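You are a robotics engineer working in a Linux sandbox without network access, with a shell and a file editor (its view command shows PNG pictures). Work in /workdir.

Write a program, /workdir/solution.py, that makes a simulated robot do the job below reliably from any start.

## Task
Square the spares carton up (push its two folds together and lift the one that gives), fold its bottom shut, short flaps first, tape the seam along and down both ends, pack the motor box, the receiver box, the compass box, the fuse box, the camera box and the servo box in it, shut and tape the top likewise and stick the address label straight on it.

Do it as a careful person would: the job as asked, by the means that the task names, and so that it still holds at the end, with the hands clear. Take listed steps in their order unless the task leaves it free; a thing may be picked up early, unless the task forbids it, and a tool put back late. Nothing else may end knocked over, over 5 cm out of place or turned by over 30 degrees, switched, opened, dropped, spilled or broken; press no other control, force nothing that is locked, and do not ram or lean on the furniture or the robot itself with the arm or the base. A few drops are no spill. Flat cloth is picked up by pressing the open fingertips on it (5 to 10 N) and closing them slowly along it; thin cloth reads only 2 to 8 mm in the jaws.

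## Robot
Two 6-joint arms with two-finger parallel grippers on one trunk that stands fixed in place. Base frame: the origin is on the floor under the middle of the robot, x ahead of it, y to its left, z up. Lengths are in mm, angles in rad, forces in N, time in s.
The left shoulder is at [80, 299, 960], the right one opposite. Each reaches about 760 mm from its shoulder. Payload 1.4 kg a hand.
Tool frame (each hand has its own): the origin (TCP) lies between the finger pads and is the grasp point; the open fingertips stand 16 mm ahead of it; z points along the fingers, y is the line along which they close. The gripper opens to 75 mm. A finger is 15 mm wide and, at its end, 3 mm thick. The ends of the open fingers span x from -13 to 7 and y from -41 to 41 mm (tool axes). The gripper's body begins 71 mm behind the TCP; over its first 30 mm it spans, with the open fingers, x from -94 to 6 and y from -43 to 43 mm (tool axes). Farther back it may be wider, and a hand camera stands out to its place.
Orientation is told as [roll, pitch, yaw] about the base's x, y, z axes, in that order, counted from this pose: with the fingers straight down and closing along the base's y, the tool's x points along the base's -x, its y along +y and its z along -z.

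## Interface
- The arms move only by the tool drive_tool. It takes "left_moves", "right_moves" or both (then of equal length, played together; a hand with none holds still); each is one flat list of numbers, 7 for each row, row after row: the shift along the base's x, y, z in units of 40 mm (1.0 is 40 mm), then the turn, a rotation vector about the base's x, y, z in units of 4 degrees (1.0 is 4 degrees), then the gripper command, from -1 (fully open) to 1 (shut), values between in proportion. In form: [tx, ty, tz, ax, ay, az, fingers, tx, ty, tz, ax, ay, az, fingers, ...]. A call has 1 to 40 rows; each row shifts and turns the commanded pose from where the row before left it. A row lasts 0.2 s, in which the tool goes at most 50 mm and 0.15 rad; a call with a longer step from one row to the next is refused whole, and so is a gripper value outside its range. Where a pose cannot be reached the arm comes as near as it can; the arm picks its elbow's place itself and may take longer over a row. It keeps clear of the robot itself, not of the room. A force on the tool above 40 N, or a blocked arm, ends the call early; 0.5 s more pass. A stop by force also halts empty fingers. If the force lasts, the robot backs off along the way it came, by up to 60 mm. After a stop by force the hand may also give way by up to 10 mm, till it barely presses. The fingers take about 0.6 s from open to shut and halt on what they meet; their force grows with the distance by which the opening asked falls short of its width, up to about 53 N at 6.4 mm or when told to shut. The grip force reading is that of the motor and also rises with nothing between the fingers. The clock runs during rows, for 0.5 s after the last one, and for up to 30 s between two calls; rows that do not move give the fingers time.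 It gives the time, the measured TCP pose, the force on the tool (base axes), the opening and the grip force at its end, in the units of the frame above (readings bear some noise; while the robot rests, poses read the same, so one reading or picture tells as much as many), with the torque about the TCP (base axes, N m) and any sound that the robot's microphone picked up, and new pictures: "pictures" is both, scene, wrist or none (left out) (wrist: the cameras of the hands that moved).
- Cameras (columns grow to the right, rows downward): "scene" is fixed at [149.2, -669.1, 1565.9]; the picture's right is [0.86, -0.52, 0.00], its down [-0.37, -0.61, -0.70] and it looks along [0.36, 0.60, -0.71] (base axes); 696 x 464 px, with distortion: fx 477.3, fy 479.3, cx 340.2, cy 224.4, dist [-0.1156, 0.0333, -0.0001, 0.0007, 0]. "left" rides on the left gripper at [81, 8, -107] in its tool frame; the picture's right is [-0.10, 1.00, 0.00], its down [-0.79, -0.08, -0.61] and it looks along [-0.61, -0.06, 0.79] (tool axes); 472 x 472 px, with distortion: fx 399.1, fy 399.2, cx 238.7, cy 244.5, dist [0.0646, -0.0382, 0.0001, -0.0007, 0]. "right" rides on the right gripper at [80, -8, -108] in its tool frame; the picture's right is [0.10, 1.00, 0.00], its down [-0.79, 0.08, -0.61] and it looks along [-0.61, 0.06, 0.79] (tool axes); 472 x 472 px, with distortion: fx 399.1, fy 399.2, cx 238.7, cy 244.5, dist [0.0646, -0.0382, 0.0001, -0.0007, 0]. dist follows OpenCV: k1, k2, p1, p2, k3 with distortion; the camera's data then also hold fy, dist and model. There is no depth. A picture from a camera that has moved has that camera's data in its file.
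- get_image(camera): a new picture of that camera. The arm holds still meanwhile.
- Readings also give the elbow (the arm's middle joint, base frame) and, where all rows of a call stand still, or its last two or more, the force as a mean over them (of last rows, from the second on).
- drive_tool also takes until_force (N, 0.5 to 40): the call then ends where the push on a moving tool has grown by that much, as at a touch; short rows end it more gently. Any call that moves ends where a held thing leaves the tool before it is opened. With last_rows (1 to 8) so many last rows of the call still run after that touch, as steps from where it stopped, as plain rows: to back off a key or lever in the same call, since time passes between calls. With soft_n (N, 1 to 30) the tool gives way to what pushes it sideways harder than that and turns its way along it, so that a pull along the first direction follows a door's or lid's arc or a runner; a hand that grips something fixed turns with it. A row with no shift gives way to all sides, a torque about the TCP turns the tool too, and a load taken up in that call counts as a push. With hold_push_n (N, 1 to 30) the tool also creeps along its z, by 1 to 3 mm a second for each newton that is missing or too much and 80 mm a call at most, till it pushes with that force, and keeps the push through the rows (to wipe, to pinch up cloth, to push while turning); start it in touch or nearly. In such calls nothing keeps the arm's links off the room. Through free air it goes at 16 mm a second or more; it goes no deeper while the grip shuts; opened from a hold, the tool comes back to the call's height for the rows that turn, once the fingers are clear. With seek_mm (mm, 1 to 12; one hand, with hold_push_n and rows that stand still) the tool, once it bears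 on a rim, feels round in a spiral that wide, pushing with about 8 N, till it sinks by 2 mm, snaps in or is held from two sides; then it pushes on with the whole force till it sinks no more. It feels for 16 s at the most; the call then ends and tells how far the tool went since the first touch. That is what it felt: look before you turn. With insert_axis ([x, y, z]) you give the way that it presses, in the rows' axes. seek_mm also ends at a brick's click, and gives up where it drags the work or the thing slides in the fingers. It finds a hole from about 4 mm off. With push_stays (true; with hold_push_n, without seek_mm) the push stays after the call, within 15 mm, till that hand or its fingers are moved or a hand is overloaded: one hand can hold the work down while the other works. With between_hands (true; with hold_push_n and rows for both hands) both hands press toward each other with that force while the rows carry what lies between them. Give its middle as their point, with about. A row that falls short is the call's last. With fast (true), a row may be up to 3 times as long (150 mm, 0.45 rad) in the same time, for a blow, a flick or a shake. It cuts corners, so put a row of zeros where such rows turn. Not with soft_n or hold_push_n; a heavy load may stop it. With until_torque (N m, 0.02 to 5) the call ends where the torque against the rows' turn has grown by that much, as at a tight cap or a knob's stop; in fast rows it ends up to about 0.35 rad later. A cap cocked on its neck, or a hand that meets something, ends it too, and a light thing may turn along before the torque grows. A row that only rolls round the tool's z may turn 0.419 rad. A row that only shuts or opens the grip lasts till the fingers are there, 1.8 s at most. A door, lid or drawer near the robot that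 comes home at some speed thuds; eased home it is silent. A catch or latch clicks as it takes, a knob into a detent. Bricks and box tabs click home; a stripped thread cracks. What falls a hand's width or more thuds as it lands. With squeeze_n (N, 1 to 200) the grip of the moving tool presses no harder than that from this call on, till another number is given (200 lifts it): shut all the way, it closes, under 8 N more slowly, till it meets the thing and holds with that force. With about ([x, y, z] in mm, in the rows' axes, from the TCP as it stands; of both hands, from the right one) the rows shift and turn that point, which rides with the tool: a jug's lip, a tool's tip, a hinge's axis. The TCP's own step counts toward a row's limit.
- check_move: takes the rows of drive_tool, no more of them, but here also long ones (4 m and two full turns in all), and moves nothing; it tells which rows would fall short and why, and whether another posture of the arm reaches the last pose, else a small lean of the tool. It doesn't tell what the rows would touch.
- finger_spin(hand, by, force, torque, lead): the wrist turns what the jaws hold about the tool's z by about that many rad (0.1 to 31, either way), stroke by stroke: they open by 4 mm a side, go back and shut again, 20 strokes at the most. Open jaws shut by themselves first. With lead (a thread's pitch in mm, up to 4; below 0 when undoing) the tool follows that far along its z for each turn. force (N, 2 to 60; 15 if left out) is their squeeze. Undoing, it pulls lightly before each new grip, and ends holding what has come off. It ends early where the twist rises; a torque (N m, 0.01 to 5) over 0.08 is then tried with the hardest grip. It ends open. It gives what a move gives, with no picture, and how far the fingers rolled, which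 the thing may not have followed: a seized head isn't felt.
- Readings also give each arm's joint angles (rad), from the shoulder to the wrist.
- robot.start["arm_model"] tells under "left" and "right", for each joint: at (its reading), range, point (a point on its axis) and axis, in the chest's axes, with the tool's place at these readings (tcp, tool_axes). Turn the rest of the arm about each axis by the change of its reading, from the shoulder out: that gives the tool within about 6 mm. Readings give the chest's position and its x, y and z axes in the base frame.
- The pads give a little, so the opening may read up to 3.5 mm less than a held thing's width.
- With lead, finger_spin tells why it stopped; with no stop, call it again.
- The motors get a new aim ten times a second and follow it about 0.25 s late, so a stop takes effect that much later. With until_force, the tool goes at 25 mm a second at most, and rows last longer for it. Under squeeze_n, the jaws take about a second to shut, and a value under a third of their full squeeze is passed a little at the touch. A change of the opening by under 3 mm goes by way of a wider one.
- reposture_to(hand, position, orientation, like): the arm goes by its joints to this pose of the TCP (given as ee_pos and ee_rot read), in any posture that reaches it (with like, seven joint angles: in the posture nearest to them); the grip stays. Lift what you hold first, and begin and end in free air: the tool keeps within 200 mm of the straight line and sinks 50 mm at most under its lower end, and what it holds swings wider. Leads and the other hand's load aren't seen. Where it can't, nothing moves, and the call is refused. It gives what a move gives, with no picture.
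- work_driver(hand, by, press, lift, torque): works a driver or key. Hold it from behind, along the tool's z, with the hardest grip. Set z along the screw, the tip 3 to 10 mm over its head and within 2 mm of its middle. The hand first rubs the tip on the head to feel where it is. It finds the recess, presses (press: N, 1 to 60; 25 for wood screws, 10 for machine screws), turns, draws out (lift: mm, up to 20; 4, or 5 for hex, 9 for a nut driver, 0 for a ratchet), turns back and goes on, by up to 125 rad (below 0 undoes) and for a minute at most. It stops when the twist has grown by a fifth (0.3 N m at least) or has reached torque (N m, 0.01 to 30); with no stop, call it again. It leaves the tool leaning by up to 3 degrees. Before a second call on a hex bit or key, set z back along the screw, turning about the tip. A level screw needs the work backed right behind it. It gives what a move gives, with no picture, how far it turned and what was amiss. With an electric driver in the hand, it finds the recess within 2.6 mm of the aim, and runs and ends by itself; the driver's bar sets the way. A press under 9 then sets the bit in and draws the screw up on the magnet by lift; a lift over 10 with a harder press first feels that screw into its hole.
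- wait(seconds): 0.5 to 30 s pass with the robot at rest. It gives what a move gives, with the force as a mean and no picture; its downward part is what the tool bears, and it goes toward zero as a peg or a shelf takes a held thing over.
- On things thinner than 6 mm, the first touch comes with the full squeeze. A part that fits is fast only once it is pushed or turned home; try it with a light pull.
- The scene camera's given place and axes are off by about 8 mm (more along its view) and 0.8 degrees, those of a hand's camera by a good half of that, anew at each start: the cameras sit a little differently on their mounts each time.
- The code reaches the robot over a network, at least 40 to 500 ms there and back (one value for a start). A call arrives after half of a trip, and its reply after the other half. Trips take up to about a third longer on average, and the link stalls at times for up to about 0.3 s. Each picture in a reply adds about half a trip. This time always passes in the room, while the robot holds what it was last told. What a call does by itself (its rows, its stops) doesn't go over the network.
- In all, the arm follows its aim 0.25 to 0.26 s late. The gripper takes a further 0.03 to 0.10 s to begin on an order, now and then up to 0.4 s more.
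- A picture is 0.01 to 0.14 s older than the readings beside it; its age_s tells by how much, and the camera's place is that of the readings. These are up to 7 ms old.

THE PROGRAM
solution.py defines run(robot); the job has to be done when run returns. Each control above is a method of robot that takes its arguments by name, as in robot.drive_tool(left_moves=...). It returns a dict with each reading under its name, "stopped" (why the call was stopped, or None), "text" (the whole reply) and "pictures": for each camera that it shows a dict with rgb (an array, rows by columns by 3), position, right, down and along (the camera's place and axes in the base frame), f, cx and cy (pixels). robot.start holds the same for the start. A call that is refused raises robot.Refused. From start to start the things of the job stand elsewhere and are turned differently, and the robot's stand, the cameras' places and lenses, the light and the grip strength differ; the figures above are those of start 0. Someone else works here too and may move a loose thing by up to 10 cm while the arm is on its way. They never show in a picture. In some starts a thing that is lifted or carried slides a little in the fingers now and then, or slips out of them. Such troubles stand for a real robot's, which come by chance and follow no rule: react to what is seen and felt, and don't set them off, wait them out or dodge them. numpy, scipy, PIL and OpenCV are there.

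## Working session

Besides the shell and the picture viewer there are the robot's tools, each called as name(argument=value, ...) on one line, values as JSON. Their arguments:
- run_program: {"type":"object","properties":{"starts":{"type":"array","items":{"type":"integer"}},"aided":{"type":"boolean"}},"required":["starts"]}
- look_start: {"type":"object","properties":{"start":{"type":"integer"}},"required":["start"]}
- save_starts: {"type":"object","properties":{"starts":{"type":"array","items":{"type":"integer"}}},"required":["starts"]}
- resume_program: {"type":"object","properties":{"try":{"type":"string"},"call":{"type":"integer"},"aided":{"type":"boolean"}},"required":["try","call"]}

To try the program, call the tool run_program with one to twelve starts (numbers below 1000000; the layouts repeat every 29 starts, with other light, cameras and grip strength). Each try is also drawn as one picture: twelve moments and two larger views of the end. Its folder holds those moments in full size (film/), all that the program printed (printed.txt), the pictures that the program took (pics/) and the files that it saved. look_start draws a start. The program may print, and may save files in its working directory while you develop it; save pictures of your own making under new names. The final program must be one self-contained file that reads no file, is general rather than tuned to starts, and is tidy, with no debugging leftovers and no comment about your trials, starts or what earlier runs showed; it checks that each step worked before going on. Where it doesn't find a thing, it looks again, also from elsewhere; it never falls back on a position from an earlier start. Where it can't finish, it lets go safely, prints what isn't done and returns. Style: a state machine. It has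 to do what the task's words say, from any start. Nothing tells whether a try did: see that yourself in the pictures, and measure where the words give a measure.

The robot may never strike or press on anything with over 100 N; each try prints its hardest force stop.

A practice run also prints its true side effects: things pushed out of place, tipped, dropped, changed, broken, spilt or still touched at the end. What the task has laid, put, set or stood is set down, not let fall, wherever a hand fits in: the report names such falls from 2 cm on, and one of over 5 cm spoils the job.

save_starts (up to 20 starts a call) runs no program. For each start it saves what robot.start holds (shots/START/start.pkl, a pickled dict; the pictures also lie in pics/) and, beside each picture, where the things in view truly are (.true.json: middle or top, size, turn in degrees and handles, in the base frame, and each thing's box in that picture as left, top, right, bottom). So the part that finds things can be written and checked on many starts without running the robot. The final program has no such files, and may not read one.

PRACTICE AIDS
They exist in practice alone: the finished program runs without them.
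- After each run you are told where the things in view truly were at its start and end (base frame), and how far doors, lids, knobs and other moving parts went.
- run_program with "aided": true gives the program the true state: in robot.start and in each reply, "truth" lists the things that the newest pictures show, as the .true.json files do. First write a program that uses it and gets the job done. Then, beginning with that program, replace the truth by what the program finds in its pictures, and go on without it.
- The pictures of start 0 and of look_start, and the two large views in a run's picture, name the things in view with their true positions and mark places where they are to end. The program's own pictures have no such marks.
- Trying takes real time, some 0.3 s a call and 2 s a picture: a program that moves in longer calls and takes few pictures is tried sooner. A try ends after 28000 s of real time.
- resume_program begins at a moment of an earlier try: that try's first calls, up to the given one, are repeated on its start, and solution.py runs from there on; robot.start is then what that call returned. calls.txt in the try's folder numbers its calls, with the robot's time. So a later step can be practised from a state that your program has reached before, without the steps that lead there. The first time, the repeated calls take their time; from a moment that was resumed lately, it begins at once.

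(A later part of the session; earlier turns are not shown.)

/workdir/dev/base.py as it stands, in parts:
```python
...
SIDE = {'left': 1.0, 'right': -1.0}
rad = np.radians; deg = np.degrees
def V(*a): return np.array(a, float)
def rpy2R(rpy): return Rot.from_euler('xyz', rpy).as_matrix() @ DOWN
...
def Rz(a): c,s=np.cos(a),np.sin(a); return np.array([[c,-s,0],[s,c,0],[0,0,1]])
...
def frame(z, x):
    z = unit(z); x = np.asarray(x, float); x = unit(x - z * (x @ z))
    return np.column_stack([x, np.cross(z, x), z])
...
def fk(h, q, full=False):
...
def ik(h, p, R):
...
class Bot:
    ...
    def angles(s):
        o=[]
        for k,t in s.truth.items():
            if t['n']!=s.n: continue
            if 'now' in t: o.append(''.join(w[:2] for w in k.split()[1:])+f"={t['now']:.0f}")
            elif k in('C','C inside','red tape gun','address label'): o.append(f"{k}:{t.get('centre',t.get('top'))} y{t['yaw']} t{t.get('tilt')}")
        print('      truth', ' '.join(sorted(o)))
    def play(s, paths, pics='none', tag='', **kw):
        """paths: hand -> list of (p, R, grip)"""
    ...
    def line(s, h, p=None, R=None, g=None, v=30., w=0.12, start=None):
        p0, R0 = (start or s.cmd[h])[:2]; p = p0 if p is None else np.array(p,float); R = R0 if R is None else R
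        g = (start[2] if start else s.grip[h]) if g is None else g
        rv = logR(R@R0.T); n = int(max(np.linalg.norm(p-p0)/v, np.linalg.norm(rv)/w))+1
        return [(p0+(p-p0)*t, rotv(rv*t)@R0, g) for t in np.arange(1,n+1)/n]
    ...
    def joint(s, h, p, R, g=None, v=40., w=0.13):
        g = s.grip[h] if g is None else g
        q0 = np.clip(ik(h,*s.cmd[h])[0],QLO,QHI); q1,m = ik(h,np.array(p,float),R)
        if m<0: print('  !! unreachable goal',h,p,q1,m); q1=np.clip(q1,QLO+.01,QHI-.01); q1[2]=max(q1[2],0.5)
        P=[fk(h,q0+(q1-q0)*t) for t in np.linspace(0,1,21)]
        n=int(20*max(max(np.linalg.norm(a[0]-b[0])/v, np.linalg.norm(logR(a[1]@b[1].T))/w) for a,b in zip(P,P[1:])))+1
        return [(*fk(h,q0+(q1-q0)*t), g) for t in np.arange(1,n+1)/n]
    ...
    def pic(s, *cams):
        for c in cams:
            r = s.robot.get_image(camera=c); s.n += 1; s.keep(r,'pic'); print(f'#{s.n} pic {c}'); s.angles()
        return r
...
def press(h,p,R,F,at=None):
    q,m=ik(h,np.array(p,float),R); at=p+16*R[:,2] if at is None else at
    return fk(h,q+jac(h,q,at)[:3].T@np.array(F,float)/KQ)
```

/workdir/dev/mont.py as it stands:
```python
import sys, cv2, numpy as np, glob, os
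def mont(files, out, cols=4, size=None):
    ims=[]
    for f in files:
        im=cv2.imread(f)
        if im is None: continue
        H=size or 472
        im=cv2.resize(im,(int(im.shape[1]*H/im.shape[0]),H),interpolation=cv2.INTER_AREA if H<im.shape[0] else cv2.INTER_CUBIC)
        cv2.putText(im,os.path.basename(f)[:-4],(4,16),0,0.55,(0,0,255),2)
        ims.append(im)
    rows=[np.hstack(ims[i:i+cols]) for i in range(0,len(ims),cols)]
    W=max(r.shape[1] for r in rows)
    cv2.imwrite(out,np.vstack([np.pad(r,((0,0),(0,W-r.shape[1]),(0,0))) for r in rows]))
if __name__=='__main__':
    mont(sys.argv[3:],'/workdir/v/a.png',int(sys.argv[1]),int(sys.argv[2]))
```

run_program(starts=[0], aided=true)

```text
start 0: the program ran to its end; ended at 31 s after 15 calls; force stops 0; side effects: spares carton front bottom is still touched; spares carton back bottom is still touched; picture: runs/007_start0/film.png
truly, at the start (base frame, mm): spares carton middle [465.0, 122.0, 742.0], turned -81.0 degrees; motor box middle [559.0, 411.0, 759.0], turned -7.0 degrees; spares carton inside top [421.0, 115.0, 823.0], turned -81.0 degrees; receiver box middle [473.0, 306.0, 752.0], turned -152.0 degrees; compass box middle [708.0, 99.0, 754.0], turned 151.0 degrees; fuse box middle [570.0, 327.0, 753.0], turned 9.0 degrees; camera box middle [689.0, 471.0, 758.0], turned 60.0 degrees; servo box middle [639.0, 235.0, 754.0], turned -5.0 degrees; address label middle [529.0, -457.0, 815.0], turned -121.0 degrees; spares carton back bottom flap middle [401.0, -51.0, 751.0], turned to 0.0 degrees (shut 90.0, open 0.0); spares carton right bottom flap middle [410.0, -80.0, 745.0], turned to -0.0 degrees (shut 90.0, open 0.0); spares carton left bottom flap middle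 [374.0, 137.0, 748.0], turned to 0.0 degrees (shut 90.0, open 0.0); spares carton left wall middle [460.0, 151.0, 748.0], turned to 2.0 degrees (shut 90.0, open 0.0); spares carton front bottom flap middle [375.0, 107.0, 742.0], turned to 0.0 degrees (shut 90.0, open 0.0); spares carton left top flap middle [547.0, 166.0, 748.0], turned to 0.0 degrees (shut 90.0, open 0.0); spares carton back wall middle [491.0, -36.0, 751.0], turned to 178.0 degrees (shut 90.0, open 0.0)
truly, at the end (base frame, mm): motor box middle [559.0, 411.0, 759.0], turned -7.0 degrees; receiver box middle [473.0, 306.0, 752.0], turned -152.0 degrees; compass box middle [717.0, 100.0, 754.0], turned 156.0 degrees; fuse box middle [570.0, 327.0, 753.0], turned 9.0 degrees; camera box middle [689.0, 471.0, 758.0], turned 60.0 degrees; servo box middle [686.0, 245.0, 754.0], turned 10.0 degrees; address label middle [529.0, -457.0, 815.0], turned -121.0 degrees; spares carton right bottom flap middle [488.0, -75.0, 744.0], turned to -0.1 degrees (shut 90.0, open 0.0); spares carton left bottom flap middle [450.0, 142.0, 749.0], turned to 0.3 degrees (shut 90.0, open 0.0); spares carton left wall middle [536.0, 157.0, 749.0], turned to 2.0 degrees (shut 90.0, open 0.0); spares carton back bottom flap middle [479.0, -46.0, 751.0], turned to 0.4 degrees (shut 90.0, open 0.0); spares carton front bottom flap middle [451.0, 112.0, 742.0], turned to 0.0 degrees (shut 90.0, open 0.0); spares carton right wall middle [574.0, -60.0, 744.0], turned to 2.0 degrees (shut 90.0, open 0.0); red tape gun middle [552.0, -271.0, 769.0], turned 10.0 degrees; spares carton back wall middle [569.0, -30.0, 751.0], turned to 178.0 degrees (shut 90.0, open 0.0); spares carton left top flap middle [622.0, 172.0, 749.0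], turned to 0.0 degrees (shut 90.0, open 0.0)
truly, parts that move: spares carton back bottom flap turns from 90 (shut) to 0 (open) degrees: 0 at the start, 0 to 0.5 on the way, 0.4 at the end; spares carton right bottom flap turns from 90 (shut) to 0 (open) degrees: -0 at the start, -0.1 to -0 on the way, -0.1 at the end; spares carton left bottom flap turns from 90 (shut) to 0 (open) degrees: 0 at the start, 0 to 0.3 on the way, 0.3 at the end; spares carton left wall turns from 90 (shut) to 0 (open) degrees: 2 at the start, 2 to 2 on the way, 2 at the end; spares carton front bottom flap turns from 90 (shut) to 0 (open) degrees: 0 at the start, 0 to 0.1 on the way, 0 at the end; spares carton left top flap turns from 90 (shut) to 0 (open) degrees: 0 at the start, 0 to 0 on the way, 0 at the end; spares carton back wall turns from 90 (shut) to 0 (open) degrees: 178 at the start, 178 to 178 on the way, 178 at the end; spares carton right wall turns from 90 (shut) to 0 (open) degrees: 2 at the start, 2 to 2 on the way, 2 at the end
-4.4] eR=[-15.3  -1.   -1.3] F=[ -2.9 -16.2   0.9] w=0.0 g=36.7 
      truth address label:[529.0, -457.0, 815.0] y-121.0 t0 babofl=0 batofl=0 bawa=178 frbofl=0 lebofl=0 letofl=0 lewa=2 red tape gun:[552.0, -271.0, 769.0] y10.0 t0 riwa=2
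#11  t=18.1 | L p=[447.2 226.7 755.2] e=[ -5.1  63.8 -29. ] eR=[14.5  1.6  2.7] F=[-3.6 16.7  0.4] w=0.0 g=36.1 | R p=[ 506.  -139.   757.1] e=[  18.3 -104.1   -7.7] eR=[-18.4  -1.7  -1.6] F=[ -0.7 -17.7   0.2] w=0.0 g=35.9 
      truth address label:[529.0, -457.0, 815.0] y-121.0 t0 babofl=0 batofl=0 bawa=178 frbofl=0 lebofl=0 letofl=0 lewa=2 red tape gun:[552.0, -271.0, 769.0] y10.0 t0 riwa=2
#12  t=19.6 | L p=[447.9 226.  755.5] e=[ -3.9  74.7 -35.3] eR=[17.3  1.5  3.4] F=[-3.2 17.  -0.1] w=0.0 g=36.5 | R p=[ 505.5 -137.5  757.7] e=[  22.9 -119.9  -11.2] eR=[-21.1  -2.5  -2.1] F=[  5.4 -19.2   1.2] w=0.0 g=35.9 
      truth address label:[529.0, -457.0, 815.0] y-121.0 t0 babofl=0 batofl=0 bawa=178 frbofl=0 lebofl=0 letofl=0 lewa=2 red tape gun:[552.0, -271.0, 769.0] y10.0 t0 riwa=2
#13  t=21.1 | L p=[448.9 225.5 755.3] e=[ -2.   85.4 -42.5] eR=[19.9  1.3  4.2] F=[-3.1 22.1 -0.8] w=0.0 g=36.4 | R p=[ 505.4 -136.3  757.4] e=[  28.4 -135.7  -16.1] eR=[-24.2  -3.2  -2.6] F=[  1.  -23.6   1. ] w=0.0 g=36.0 
      truth address label:[529.0, -457.0, 815.0] y-121.0 t0 babofl=0 batofl=0 bawa=178 frbofl=0 lebofl=0 letofl=0 lewa=2 red tape gun:[552.0, -271.0, 769.0] y10.0 t0 riwa=2
#14  t=23.1 | L p=[449.  234.8 752.6] e=[ -0.6 105.6 -52.5] eR=[25.2  1.1  5. ] F=[-0.7  0.7 -0.5] w=0.0 g=36.3 | R p=[ 501.7 -142.4  758. ] e=[  30.8 -158.4  -20.8] eR=[-30.9  -4.4  -0.9] F=[-0.7 -1.1  0.4] w=0.0 g=36.0 stops so far: 1 stopped in row 4 (right hand): the arm was blocked (hand on something outside); the commanded pose is now the measured one
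      truth address label:[529.0, -457.0, 815.0] y-121.0 t0 babofl=0 batofl=0 bawa=178 frbofl=0 lebofl=0 letofl=0 lewa=2 red tape gun:[552.0, -271.0, 769.0] y10.0 t0 riwa=2
#15  t=31.2 | L p=[457.8 227.9 752.3] e=[  9.9 109.1 -60.4] eR=[25.9 -1.   6.6] F=[-0.6  2.8  0.6] w=0.0 g=36.6 | R p=[ 494.4 -150.7  759.2] e=[  30.2 -182.8  -25.3] eR=[-35.1  -3.5  -1.9] F=[-2.1 -2.2  0.7] w=0.0 g=36.0 stops so far: 2 stopped in row 37 (right hand): the arm was blocked (hand on something outside); the commanded pose is now the measured one
      truth address label:[529.0, -457.0, 815.0] y-121.0 t0 babofl=0 bawa=178 frbofl=0 lebofl=0 letofl=0 lewa=2 red tape gun:[552.0, -271.0, 769.0] y10.0 t0 ribofl=-0 riwa=2
```

```bash
cd /workdir; grep -v truth runs/007_start0/printed.txt | head -4 | cut -c1-250; python3 dev/mont.py 3 560 runs/007_start0/p0{01,02,07}_{left,right}.png
```

```text
#1  t=2.6 | L p=[349.9 214.7 789.5] e=[ 0.9 -0.3 -0.5] eR=[-0.1  0.1 -0.1] F=[ 0.5  0.  -0.5] w=74.9 g=0.1 | R p=[ 408.8 -157.6  790.1] e=[0.3 2.7 0.1] eR=[ 0.4 -0.1  0.1] F=[0.  0.3 1. ] w=74.9 g=0.1 
#2  t=3.5 | L p=[339.8 212.6 772.3] e=[ 0.7 -0.8  0.3] eR=[-0.1  0.1 -0.2] F=[ 0.6 -0.6  0.7] w=74.9 g=0.1 | R p=[ 398.9 -162.1  773.4] e=[ 0.3 -0.2  1.4] eR=[ 0.1 -0.1  0.1] F=[0.4 0.1 0.8] w=74.9 g=0.1 
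#3  t=5.7 | L p=[441.9 251.6 826.7] e=[-2.3 -1.5  0.9] eR=[ 0.1 -0.3 -0.1] F=[-1.9 -0.2 -0.5] w=0.0 g=36.4 | R p=[ 509.6 -165.8  827.6] e=[-0.8 -1.4  1.6] eR=[-0.3 -0.  -0. ] F=[-4.3 -0.9  0.1] w=0.0 g=36.1 
#4  t=6.7 | L p=[447.2 250.5 773.3] e=[ 2.6 -0.4  3.3] eR=[ 0.2 -0.2  0.2] F=[-0.8  0.   0.8] w=0.0 g=36.4 | R p=[ 510.3 -164.5  775.9] e=[-0.1 -0.1  4.9] eR=[-0.1 -0.4 -0. ] F=[-0.6 -1.1 -0.1] w=0.0 g=36.9 
```

View /workdir/v/a.png

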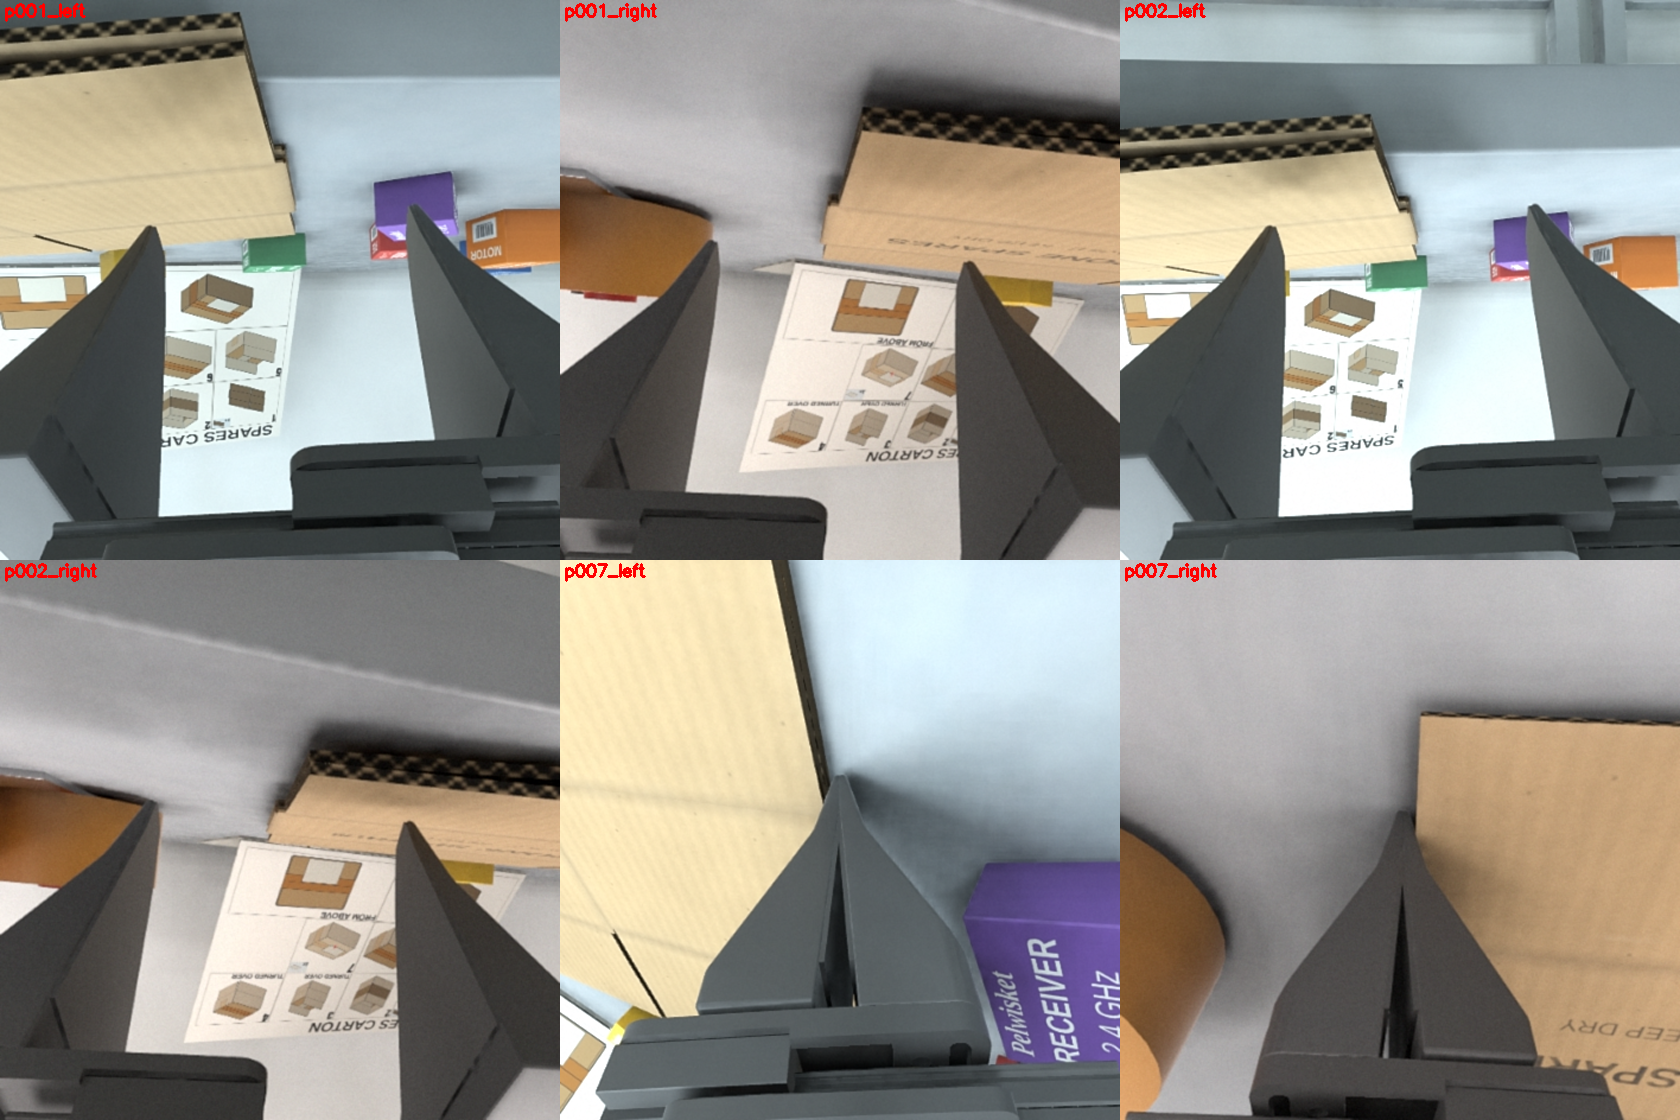

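```bash
cd /workdir; python3 -c "
import pickle
L=pickle.load(open(f'runs/007_start0/log.pkl','rb'))
for r in L[:9]:
    print(r['n'],r['clock'],[(t['name'][-9:],t['centre']) for t in r.get('truth',[]) if t['name'] in('spares carton left wall','spares carton back wall','servo box','compass box')])
"; sed -n 5,16p runs/007_start0/printed.txt | cut -c1-260;  python3 dev/mont.py 3 400 runs/007_start0/film/0[0-5]*.png
```

```text
0 0.0 [('mpass box', [708.0, 99.0, 754.0]), ('servo box', [639.0, 235.0, 754.0]), ('left wall', [460.0, 151.0, 748.0]), ('back wall', [491.0, -36.0, 751.0])]
1 2.6 [('mpass box', [708.0, 99.0, 754.0]), ('servo box', [639.0, 235.0, 754.0]), ('left wall', [460.0, 151.0, 748.0]), ('back wall', [491.0, -36.0, 751.0])]
2 3.5 [('mpass box', [708.0, 99.0, 754.0]), ('servo box', [639.0, 235.0, 754.0]), ('left wall', [460.0, 151.0, 748.0]), ('back wall', [491.0, -36.0, 751.0])]
3 5.7 [('mpass box', [708.0, 99.0, 754.0]), ('servo box', [650.0, 241.0, 754.0]), ('left wall', [498.0, 161.0, 748.0])]
4 6.7 [('mpass box', [708.0, 99.0, 754.0]), ('servo box', [650.0, 241.0, 754.0]), ('left wall', [498.0, 161.0, 748.0])]
5 8.2 [('mpass box', [708.0, 99.0, 754.0]), ('servo box', [650.0, 241.0, 754.0]), ('left wall', [498.0, 161.0, 748.0])]
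6 9.6 [('mpass box', [708.0, 99.0, 754.0]), ('servo box', [650.0, 241.0, 754.0]), ('left wall', [498.0, 161.0, 748.0])]
7 11.8 [('mpass box', [710.0, 99.0, 754.0]), ('servo box', [666.0, 245.0, 754.0]), ('left wall', [521.0, 163.0, 748.0]), ('back wall', [569.0, -20.0, 751.0])]
8 13.3 [('mpass box', [712.0, 99.0, 754.0]), ('servo box', [669.0, 245.0, 754.0]), ('left wall', [523.0, 165.0, 749.0]), ('back wall', [570.0, -20.0, 751.0])]
#3  t=5.7 | L p=[441.9 251.6 826.7] e=[-2.3 -1.5  0.9] eR=[ 0.1 -0.3 -0.1] F=[-1.9 -0.2 -0.5] w=0.0 g=36.4 | R p=[ 509.6 -165.8  827.6] e=[-0.8 -1.4  1.6] eR=[-0.3 -0.  -0. ] F=[-4.3 -0.9  0.1] w=0.0 g=36.1 
#4  t=6.7 | L p=[447.2 250.5 773.3] e=[ 2.6 -0.4  3.3] eR=[ 0.2 -0.2  0.2] F=[-0.8  0.   0.8] w=0.0 g=36.4 | R p=[ 510.3 -164.5  775.9] e=[-0.1 -0.1  4.9] eR=[-0.1 -0.4 -0. ] F=[-0.6 -1.1 -0.1] w=0.0 g=36.9 
#5  t=8.2 | L p=[443.8 251.6 752.9] e=[-0.6 -0.5  1.4] eR=[ 0.2 -0.2 -0. ] F=[-1.8 -0.9  1.1] w=0.0 g=36.9 | R p=[ 511.4 -163.8  757.8] e=[ 1.3 -0.7  4.9] eR=[ 0.6 -0.7  0.2] F=[ 0.6 -0.2  0.3] w=0.0 g=36.3 
#6  t=9.6 | L p=[445.7 239.8 753.2] e=[-0.7  0.5  1.7] eR=[ 0.2  0.  -0.3] F=[-1.1 -0.2 -1.6] w=0.0 g=37.1 | R p=[ 508.8 -151.   756.3] e=[ 1.5 -5.7  3.4] eR=[-0.5 -0.1  0.2] F=[-4.  -2.7  0.1] w=0.0 g=36.4 
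#7  t=11.8 | L p=[446.5 232.4 753.9] e=[-3.3 16.5 -5.3] eR=[3.5 0.8 0.6] F=[-1.1  4.9 -0.3] w=0.0 g=36.8 | R p=[ 508.  -145.7  757.4] e=[  4.5 -32.9   3.4] eR=[-5.4 -0.  -0.3] F=[ 3.5 -5.1 -1. ] w=0.0 g=36.5 
      truth address label:[529.0, -457.0, 815.0] y-121.0 t0 babofl=0 batofl=0 bawa=178 frbofl=0 lebofl=0 letofl=0 lewa=2 red tape gun:[552.0, -271.0, 769.0] y10.0 t0
#8  t=13.3 | L p=[446.5 229.  754.8] e=[-4.5 25.7 -9.5] eR=[5.6 1.2 1. ] F=[-2.2  6.5 -0.3] w=0.0 g=36.4 | R p=[ 507.2 -143.2  756.9] e=[  6.5 -48.6   1.5] eR=[-8.3 -0.2 -0.7] F=[-1.1 -9.3  0.4] w=0.0 g=36.1 
      truth address label:[529.0, -457.0, 815.0] y-121.0 t0 babofl=0 batofl=0 bawa=178 frbofl=0 lebofl=0 letofl=0 lewa=2 red tape gun:[552.0, -271.0, 769.0] y10.0 t0 riwa=2
#9  t=15.0 | L p=[447.  228.2 754.8] e=[ -5.1  41.4 -17. ] eR=[9.2 1.4 1.6] F=[-0.8 11.1  1.5] w=0.0 g=36.4 | R p=[ 506.8 -141.4  757.1] e=[ 10.6 -70.9  -1.3] eR=[-12.3  -0.5  -0.9] F=[ -1.1 -11.9   0.3] w=0.0 g=36.0 
      truth address label:[529.0, -457.0, 815.0] y-121.0 t0 babofl=0 batofl=0 bawa=178 frbofl=0 lebofl=0 letofl=0 lewa=2 red tape gun:[552.0, -271.0, 769.0] y10.0 t0 riwa=2
#10  t=16.6 | L p=[447.1 227.7 754.9] e=[ -5.3  53.  -22.9] eR=[11.9  1.5  2.1] F=[-1.5 14.4  1.7] w=0.0 g=36.3 | R p=[ 506.4 -140.2  756.9] e=[ 14.2 -87.6  -4.4] eR=[-15.3  -1.   -1.3] F=[ -2.9 -16.2   0.9] w=0.0 g=36.7 
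      truth address label:[529.0, -457.0, 815.0] y-121.0 t0 babofl=0 batofl=0 bawa=178 frbofl=0 lebofl=0 letofl=0 lewa=2 red tape gun:[552.0, -271.0, 769.0] y10.0 t0 riwa=2
```

View /workdir/v/a.png

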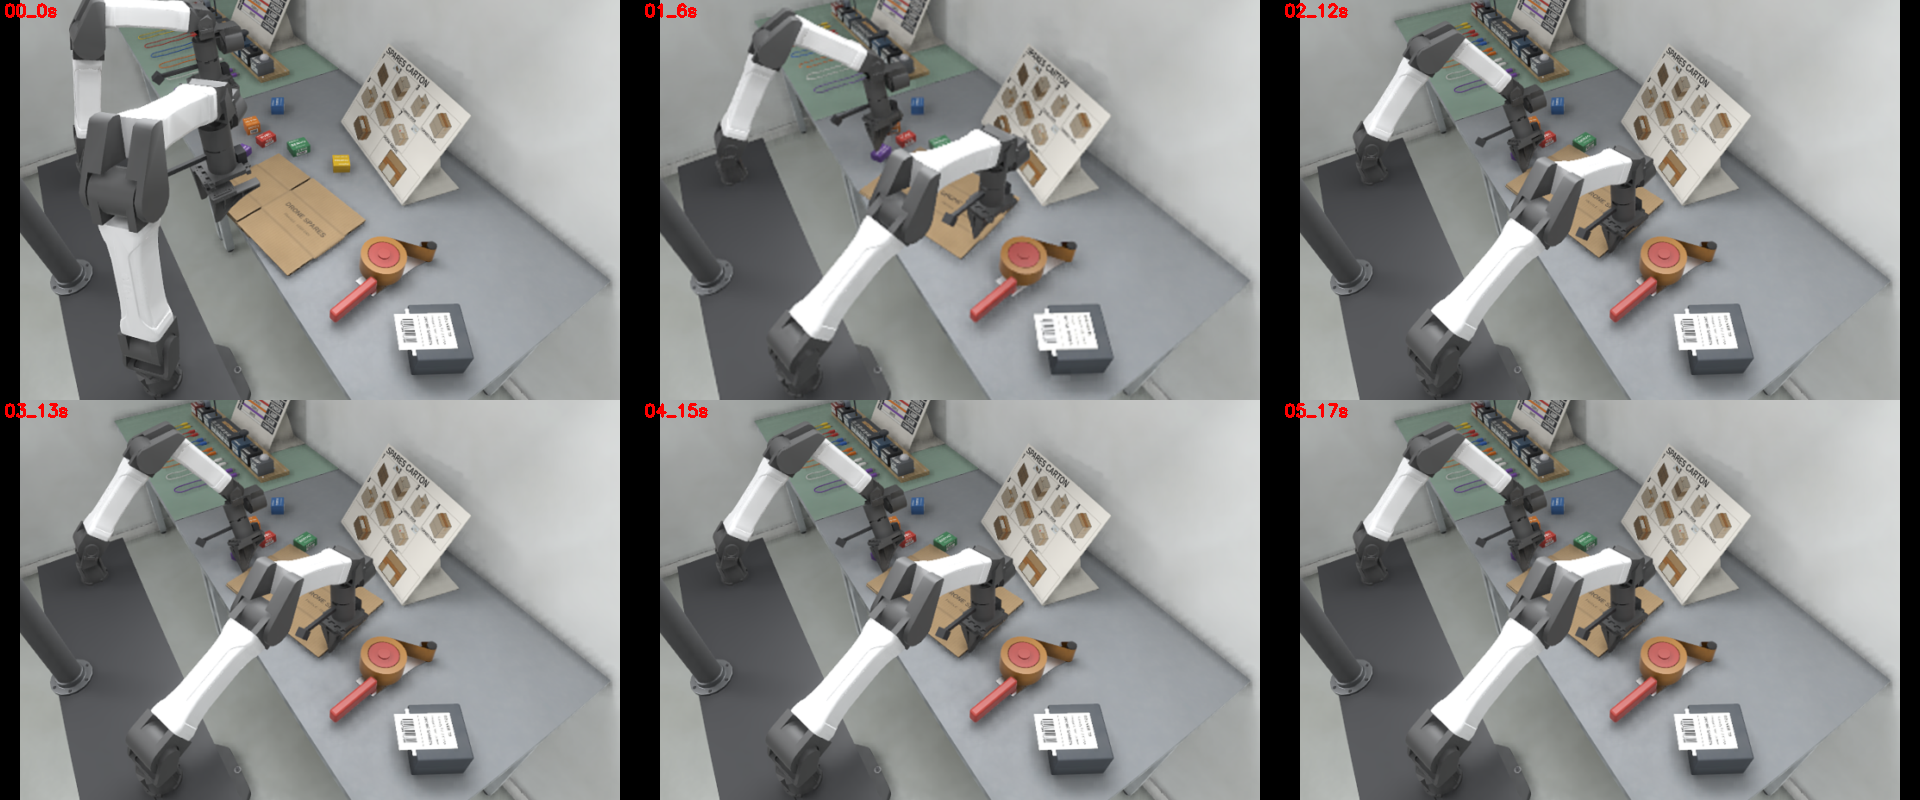

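```bash
cd /workdir; python3 -c "
import sys; sys.path.insert(0,'dev')
from base import *
L=pickle.load(open(f'runs/007_start0/log.pkl','rb'))
for h in SIDE:
    q0=ik(h,*L[2]['cmd'][h])[0];q1=ik(h,*L[3]['cmd'][h])[0]
    print([round((lambda p,R:(p+16*R[:,2])[2])(*fk(h,q0+(q1-q0)*t))) for t in np.linspace(0,1,8)])
"
cat > solution.py <<'EOF'
import sys; sys.path.insert(0,'/workdir/dev')
from base import *
def run(robot):
    b=Bot(robot)
    C=b.truth['C']; c=V(*C['centre'][:2],740); a=rad(C['yaw']); u=V(np.cos(a),np.sin(a),0); v=np.cross(Z,u)
    def at(h,s,z,tilt,F=0):
        R=frame(-Z*np.cos(rad(tilt))+u*np.sin(rad(tilt)),-v)
        return press(h,c+u*s+Z*z-16*R[:,2],R,u*F*SIDE[h])
    def both(l,r,v=30,**kw): return b.play({'left':b.line('left',*at('left',*l),v=v),'right':b.line('right',*at('right',*r),v=v)},**kw)
    b.play({'left':b.joint('left',*at('left',-130,70,10),g=1),'right':b.joint('right',*at('right',290,70,0),g=1)})
    both((-125,15,20),(290,15,0))
    both((-125,-3,25),(290,-3,5),v=5)
    both((-112,-3,25),(272,-3,5),v=5,pics='both')
    for F in [5,8,12,15,18,21]:
        both((-110,-3,25,F),(270,-3,5,F),v=5); b.angles()
        if b.truth['C left wall']['now']>10: break
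    else:
      for z in [10,20,30,40]:
        both((-110,z,25,F),(270,-3,5,F),v=5); b.angles()
        if b.truth['C left wall']['now']>10: break
    b.pic('left','right')
EOF
```

```text
[762, 749, 743, 744, 751, 764, 784, 810]
[762, 749, 743, 745, 753, 767, 787, 810]
```

run_program(starts=[0], aided=true)

```text
start 0: the program ran to its end; ended at 20 s after 16 calls; force stops 0; side effects: spares carton is still touched; spares carton left is still touched; spares carton back is still touched; picture: runs/008_start0/film.png
truly, at the start (base frame, mm): spares carton middle [465.0, 122.0, 742.0], turned -81.0 degrees; motor box middle [559.0, 411.0, 759.0], turned -7.0 degrees; spares carton inside top [421.0, 115.0, 823.0], turned -81.0 degrees; receiver box middle [473.0, 306.0, 752.0], turned -152.0 degrees; compass box middle [708.0, 99.0, 754.0], turned 151.0 degrees; fuse box middle [570.0, 327.0, 753.0], turned 9.0 degrees; camera box middle [689.0, 471.0, 758.0], turned 60.0 degrees; servo box middle [639.0, 235.0, 754.0], turned -5.0 degrees; address label middle [529.0, -457.0, 815.0], turned -121.0 degrees; spares carton back bottom flap middle [401.0, -51.0, 751.0], turned to 0.0 degrees (shut 90.0, open 0.0); spares carton right bottom flap middle [410.0, -80.0, 745.0], turned to -0.0 degrees (shut 90.0, open 0.0); spares carton left bottom flap middle [374.0, 137.0, 748.0], turned to 0.0 degrees (shut 90.0, open 0.0); spares carton left wall middle [460.0, 151.0, 748.0], turned to 2.0 degrees (shut 90.0, open 0.0); spares carton front bottom flap middle [375.0, 107.0, 742.0], turned to 0.0 degrees (shut 90.0, open 0.0); spares carton left top flap middle [547.0, 166.0, 748.0], turned to 0.0 degrees (shut 90.0, open 0.0);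 spares carton back wall middle [491.0, -36.0, 751.0], turned to 178.0 degrees (shut 90.0, open 0.0)
truly, at the end (base frame, mm): spares carton middle [466.0, 120.0, 762.0], turned -80.0 degrees; receiver box middle [418.0, 288.0, 752.0], turned -156.0 degrees; compass box middle [708.0, 99.0, 754.0], turned 151.0 degrees; fuse box middle [570.0, 327.0, 753.0], turned 9.0 degrees; camera box middle [689.0, 471.0, 758.0], turned 60.0 degrees; servo box middle [639.0, 235.0, 754.0], turned -5.0 degrees; address label middle [529.0, -457.0, 815.0], turned -121.0 degrees; spares carton left wall middle [462.0, 147.0, 788.0], turned to 12.5 degrees (shut 90.0, open 0.0); spares carton back wall middle [495.0, -38.0, 771.0], turned to 167.5 degrees (shut 90.0, open 0.0); spares carton right bottom flap middle [414.0, -81.0, 744.0], turned to -0.0 degrees (shut 90.0, open 0.0); spares carton left top flap middle [548.0, 163.0, 788.0], turned to 0.0 degrees (shut 90.0, open 0.0); spares carton left bottom flap middle [375.0, 132.0, 788.0], turned to 0.0 degrees (shut 90.0, open 0.0); red tape gun middle [552.0, -271.0, 769.0], turned 10.0 degrees; spares carton back bottom flap middle [405.0, -54.0, 771.0], turned to 0.0 degrees (shut 90.0, open 0.0); spares carton back top flap middle [585.0, -22.0, 771.0], turned to 0.0 degrees (shut 90.0, open 0.0); spares carton front bottom flap middle [377.0, 104.0, 762.0], turned to 0.0 degrees (shut 90.0, open 0.0)
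truly, parts that move: spares carton back bottom flap turns from 90 (shut) to 0 (open) degrees: 0 at the start, 0 to 0 on the way, 0 at the end; spares carton right bottom flap turns from 90 (shut) to 0 (open) degrees: -0 at the start, -0 to -0 on the way, -0 at the end; spares carton left bottom flap turns from 90 (shut) to 0 (open) degrees: 0 at the start, 0 to 0 on the way, 0 at the end; spares carton left wall turns from 90 (shut) to 0 (open) degrees: 2 at the start, 2 to 12.5 on the way, 12.5 at the end; spares carton front bottom flap turns from 90 (shut) to 0 (open) degrees: 0 at the start, 0 to 0 on the way, 0 at the end; spares carton left top flap turns from 90 (shut) to 0 (open) degrees: 0 at the start, 0 to 0 on the way, 0 at the end; spares carton back wall turns from 90 (shut) to 0 (open) degrees: 178 at the start, 167.5 to 178 on the way, 167.5 at the end; spares carton right wall turns from 90 (shut) to 0 (open) degrees: 2 at the start, 2 to 3.3 on the way, 3.3 at the end
 77.7 -35.1] eR=[17.8  1.2  2.9] F=[-4.1 19.4  1.1] w=0.0 g=39.9 | R p=[ 508.8 -137.7  757.7] e=[  26.2 -120.1  -11.2] eR=[-21.3  -3.   -2.7] F=[  2.  -19.7   0.8] w=0.0 g=36.4 
      truth C:[466.0, 120.0, 742.0] y-80.0 t0 address label:[529.0, -457.0, 815.0] y-121.0 t0 babofl=0 bawa=178 lebofl=0 letofl=0 lewa=2 red tape gun:[552.0, -271.0, 769.0] y10.0 t0 ribofl=-0 riwa=2
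#11  t=16.8 | L p=[446.5 228.9 761.6] e=[ -5.   77.6 -42.1] eR=[17.7  1.4  2.8] F=[-3.7 20.  -1.3] w=0.0 g=39.9 | R p=[ 508.9 -137.8  757.6] e=[  26.3 -120.2  -11.3] eR=[-21.3  -3.   -2.7] F=[  1.5 -20.4   0.3] w=0.0 g=36.8 
      truth C:[466.0, 120.0, 746.0] y-80.0 t1 address label:[529.0, -457.0, 815.0] y-121.0 t0 babofl=0 bawa=178 lebofl=0 letofl=0 lewa=2 red tape gun:[552.0, -271.0, 769.0] y10.0 t0 ribofl=-0 riwa=2
#12  t=17.7 | L p=[446.2 228.8 773.6] e=[ -5.   77.4 -40. ] eR=[17.7  1.3  2.8] F=[-1.9 18.7 -0.7] w=0.0 g=41.0 | R p=[ 509.  -137.6  757.6] e=[  26.4 -120.   -11.3] eR=[-21.3  -3.   -2.7] F=[  1.  -20.7   0.6] w=0.0 g=36.2 
      truth C:[465.0, 120.0, 754.0] y-80.0 t3 address label:[529.0, -457.0, 815.0] y-121.0 t0 babofl=0 bawa=178 lebofl=0 letofl=0 lewa=2 red tape gun:[552.0, -271.0, 769.0] y10.0 t0 ribofl=-0 riwa=2
#13  t=18.7 | L p=[447.2 228.7 784.2] e=[ -3.8  77.3 -39.3] eR=[17.7  1.3  3. ] F=[-3.6 19.5  0.3] w=0.0 g=40.3 | R p=[ 509.  -137.5  757.6] e=[  26.4 -119.9  -11.3] eR=[-21.3  -3.   -2.7] F=[  2.7 -21.8  -0.2] w=0.0 g=36.3 
      truth C:[466.0, 121.0, 762.0] y-80.0 t4 address label:[529.0, -457.0, 815.0] y-121.0 t0 babofl=0 bawa=178 lebofl=0 letofl=0 lewa=2 red tape gun:[552.0, -271.0, 769.0] y10.0 t0 ribofl=-0 riwa=2
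#14  t=19.7 | L p=[447.9 228.4 795.2] e=[ -2.8  77.  -38.2] eR=[17.6  1.1  3. ] F=[-2.8 17.7  0.1] w=0.0 g=40.1 | R p=[ 509.  -137.5  757.6] e=[  26.4 -119.9  -11.3] eR=[-21.3  -3.   -2.7] F=[  1.5 -19.5   0.4] w=0.0 g=35.9 
      truth C:[467.0, 120.0, 769.0] y-80.0 t6 address label:[529.0, -457.0, 815.0] y-121.0 t0 babofl=0 bawa=178 lebofl=0 letofl=0 lewa=2 red tape gun:[552.0, -271.0, 769.0] y10.0 t0 ribofl=-0 riwa=2
#15 pic left
      truth C:[467.0, 120.0, 768.0] y-80.0 t6 address label:[529.0, -457.0, 815.0] y-121.0 t0 babofl=0 bawa=177 lebofl=0 letofl=0 lewa=3 red tape gun:[552.0, -271.0, 769.0] y10.0 t0 ribofl=-0 riwa=3
#16 pic right
      truth C:[467.0, 120.0, 765.0] y-80.0 t8 address label:[529.0, -457.0, 815.0] y-121.0 t0 babofl=0 batofl=0 bawa=172 lebofl=0 letofl=0 lewa=8 red tape gun:[552.0, -271.0, 769.0] y10.0 t0 ribofl=-0
```

```bash
cd /workdir; cat >> dev/base.py <<'EOF'
class Cam:
    def __init__(s,P,rgb=None):
        s.rgb=P.get('rgb') if rgb is None else rgb
        s.p=np.array(P['position'],float); U,_,W=np.linalg.svd(np.column_stack([P['right'],P['down'],P['along']])); s.R=U@W
        s.K=np.array([[P['f'],0,P['cx']],[0,P.get('fy',P['f']),P['cy']],[0,0,1.]]); s.d=np.array(P.get('dist',[0]*5),float)
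    def project(s,pts):
        c=(np.asarray(pts,float)-s.p)@s.R; z=np.maximum(c[...,2],1e-3); x=c[...,0]/z; y=c[...,1]/z
        r=np.minimum(x*x+y*y,1.5); k1,k2,p1,p2,k3=s.d; g=1+r*(k1+r*(k2+r*k3))
        return np.stack([(x*g+2*p1*x*y+p2*(r+2*x*x))*s.K[0,0]+s.K[0,2],(y*g+p1*(r+2*y*y)+2*p2*x*y)*s.K[1,1]+s.K[1,2]],-1)
    def ray(s,px):
        n=cv2.undistortPoints(np.asarray(px,float).reshape(-1,1,2),s.K,s.d).reshape(-1,2)
        return np.c_[n,np.ones(len(n))]@s.R.T
    def hit(s,px,z):
        d=s.ray(px); return s.p+d*((z-s.p[2])/d[:,2])[:,None]
    def ortho(s,o,u,v,nu,nv):
        g=o+np.arange(nu)[None,:,None]*u+np.arange(nv)[:,None,None]*v
        m=s.project(g).astype(np.float32)
        return cv2.remap(s.rgb,m[...,0],m[...,1],cv2.INTER_LINEAR)
def polyline(im,cam,pts,col=(255,0,0),closed=True,k=1):
    pts=np.array(pts,float); 
    if closed: pts=np.r_[pts,pts[:1]]
    d=np.concatenate([np.linspace(a,b,8) for a,b in zip(pts,pts[1:])])
    cv2.polylines(im,[np.clip(((cam.project(d)+.5)*k-.5)*16,-1e6,1e6).astype(np.int32)],False,col,1,cv2.LINE_AA,4)
EOF
cat > dev/t1.py <<'EOF'
import sys; sys.path.insert(0,'/workdir/dev')
from base import *
import json
out=[]
for st in [0,1,2,5,9,12]:
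    s=pickle.load(open(f'shots/{st}/start.pkl','rb'))
    T={}
    for c in ('scene','left','right'): T.update({t['name']:t for t in json.load(open(f'shots/{st}/pics/000_{c}.true.json'))['things']})
    C=T['spares carton']; c=V(*C['centre'][:2],740); a=rad(C['yaw']); u=V(np.cos(a),np.sin(a),0); v=np.cross(Z,u)
    row=[]
    for cn in ('left','right'):
        cam=Cam(s['pictures'][cn]); im=cam.rgb.copy()
        polyline(im,cam,[c-108*u-130*v+7*Z,c+50*u-130*v+12*Z,c+266*u-130*v+12*Z,c+266*u+130*v+12*Z,c+50*u+130*v+12*Z,c-108*u+130*v+7*Z])
        for k,t in T.items():
            if k.endswith('box'):
                R=Rz(rad(t['yaw'])); polyline(im,cam,[V(*t['centre'])+R@(V(i,j,1)*t['size'])/2 for i,j in((1,1),(1,-1),(-1,-1),(-1,1))])
        p,R=V(*s[cn+'_ee_pos']),rpy2R(s[cn+'_ee_rot'])
        polyline(im,cam,[p+R@V(5,39,16),p+R@V(5,-39,16)],(0,255,0))
        print(st,cn,R.T@(cam.p-p),(R.T@cam.R).T.round(3).tolist(),cam.K[0,0],cam.K[:2,2],cam.d)
        row.append(im)
    out.append(np.hstack(row))
cv2.imwrite('v/a.png',np.vstack([np.hstack(out[i:i+2]) for i in (0,2,4)])[:,:,::-1])
EOF
python3 dev/t1.py
```

```text
0 left [  80.11    8.13 -106.71] [[-0.099, 0.995, -0.0], [-0.786, -0.078, -0.613], [-0.61, -0.061, 0.79]] 399.1 [238.7 244.5] [ 0.06 -0.04  0.   -0.    0.  ]
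0 right [  79.81   -8.2  -108.02] [[0.096, 0.995, -0.0], [-0.786, 0.076, -0.613], [-0.61, 0.059, 0.79]] 399.1 [238.7 244.5] [ 0.06 -0.04  0.   -0.    0.  ]
1 left [  79.25    7.62 -107.82] [[-0.097, 0.995, 0.0], [-0.786, -0.076, -0.613], [-0.61, -0.06, 0.79]] 399.1 [238.7 244.5] [ 0.06 -0.04  0.   -0.    0.  ]
1 right [  79.69   -8.33 -107.93] [[0.097, 0.995, -0.001], [-0.786, 0.076, -0.613], [-0.61, 0.06, 0.79]] 399.1 [238.7 244.5] [ 0.06 -0.04  0.   -0.    0.  ]
2 left [  79.5    7.3 -107.3] [[-0.098, 0.995, 0.001], [-0.787, -0.076, -0.612], [-0.609, -0.061, 0.791]] 399.1 [238.7 244.5] [ 0.06 -0.04  0.   -0.    0.  ]
2 right [  80.31   -7.99 -107.63] [[0.096, 0.995, 0.002], [-0.787, 0.076, -0.613], [-0.61, 0.057, 0.79]] 399.1 [238.7 244.5] [ 0.06 -0.04  0.   -0.    0.  ]
5 left [  80.74    7.69 -107.71] [[-0.095, 0.995, 0.001], [-0.788, -0.074, -0.611], [-0.608, -0.059, 0.792]] 399.1 [238.7 244.5] [ 0.06 -0.04  0.   -0.    0.  ]
5 right [  78.35   -7.39 -106.47] [[0.1, 0.995, 0.0], [-0.788, 0.079, -0.611], [-0.608, 0.061, 0.792]] 399.1 [238.7 244.5] [ 0.06 -0.04  0.   -0.    0.  ]
9 left [  80.36    7.2  -107.74] [[-0.099, 0.995, 0.001], [-0.788, -0.077, -0.611], [-0.608, -0.061, 0.792]] 399.1 [238.7 244.5] [ 0.06 -0.04  0.   -0.    0.  ]
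9 right [  80.01   -7.41 -108.11] [[0.096, 0.995, 0.002], [-0.788, 0.077, -0.61], [-0.608, 0.057, 0.792]] 399.1 [238.7 244.5] [ 0.06 -0.04  0.   -0.    0.  ]
12 left [  80.02    8.15 -107.65] [[-0.096, 0.995, -0.0], [-0.788, -0.077, -0.612], [-0.609, -0.059, 0.791]] 399.1 [238.7 244.5] [ 0.06 -0.04  0.   -0.    0.  ]
12 right [  79.74   -7.39 -108.01] [[0.099, 0.995, 0.0], [-0.787, 0.079, -0.612], [-0.609, 0.061, 0.791]] 399.1 [238.7 244.5] [ 0.06 -0.04  0.   -0.    0.  ]
```

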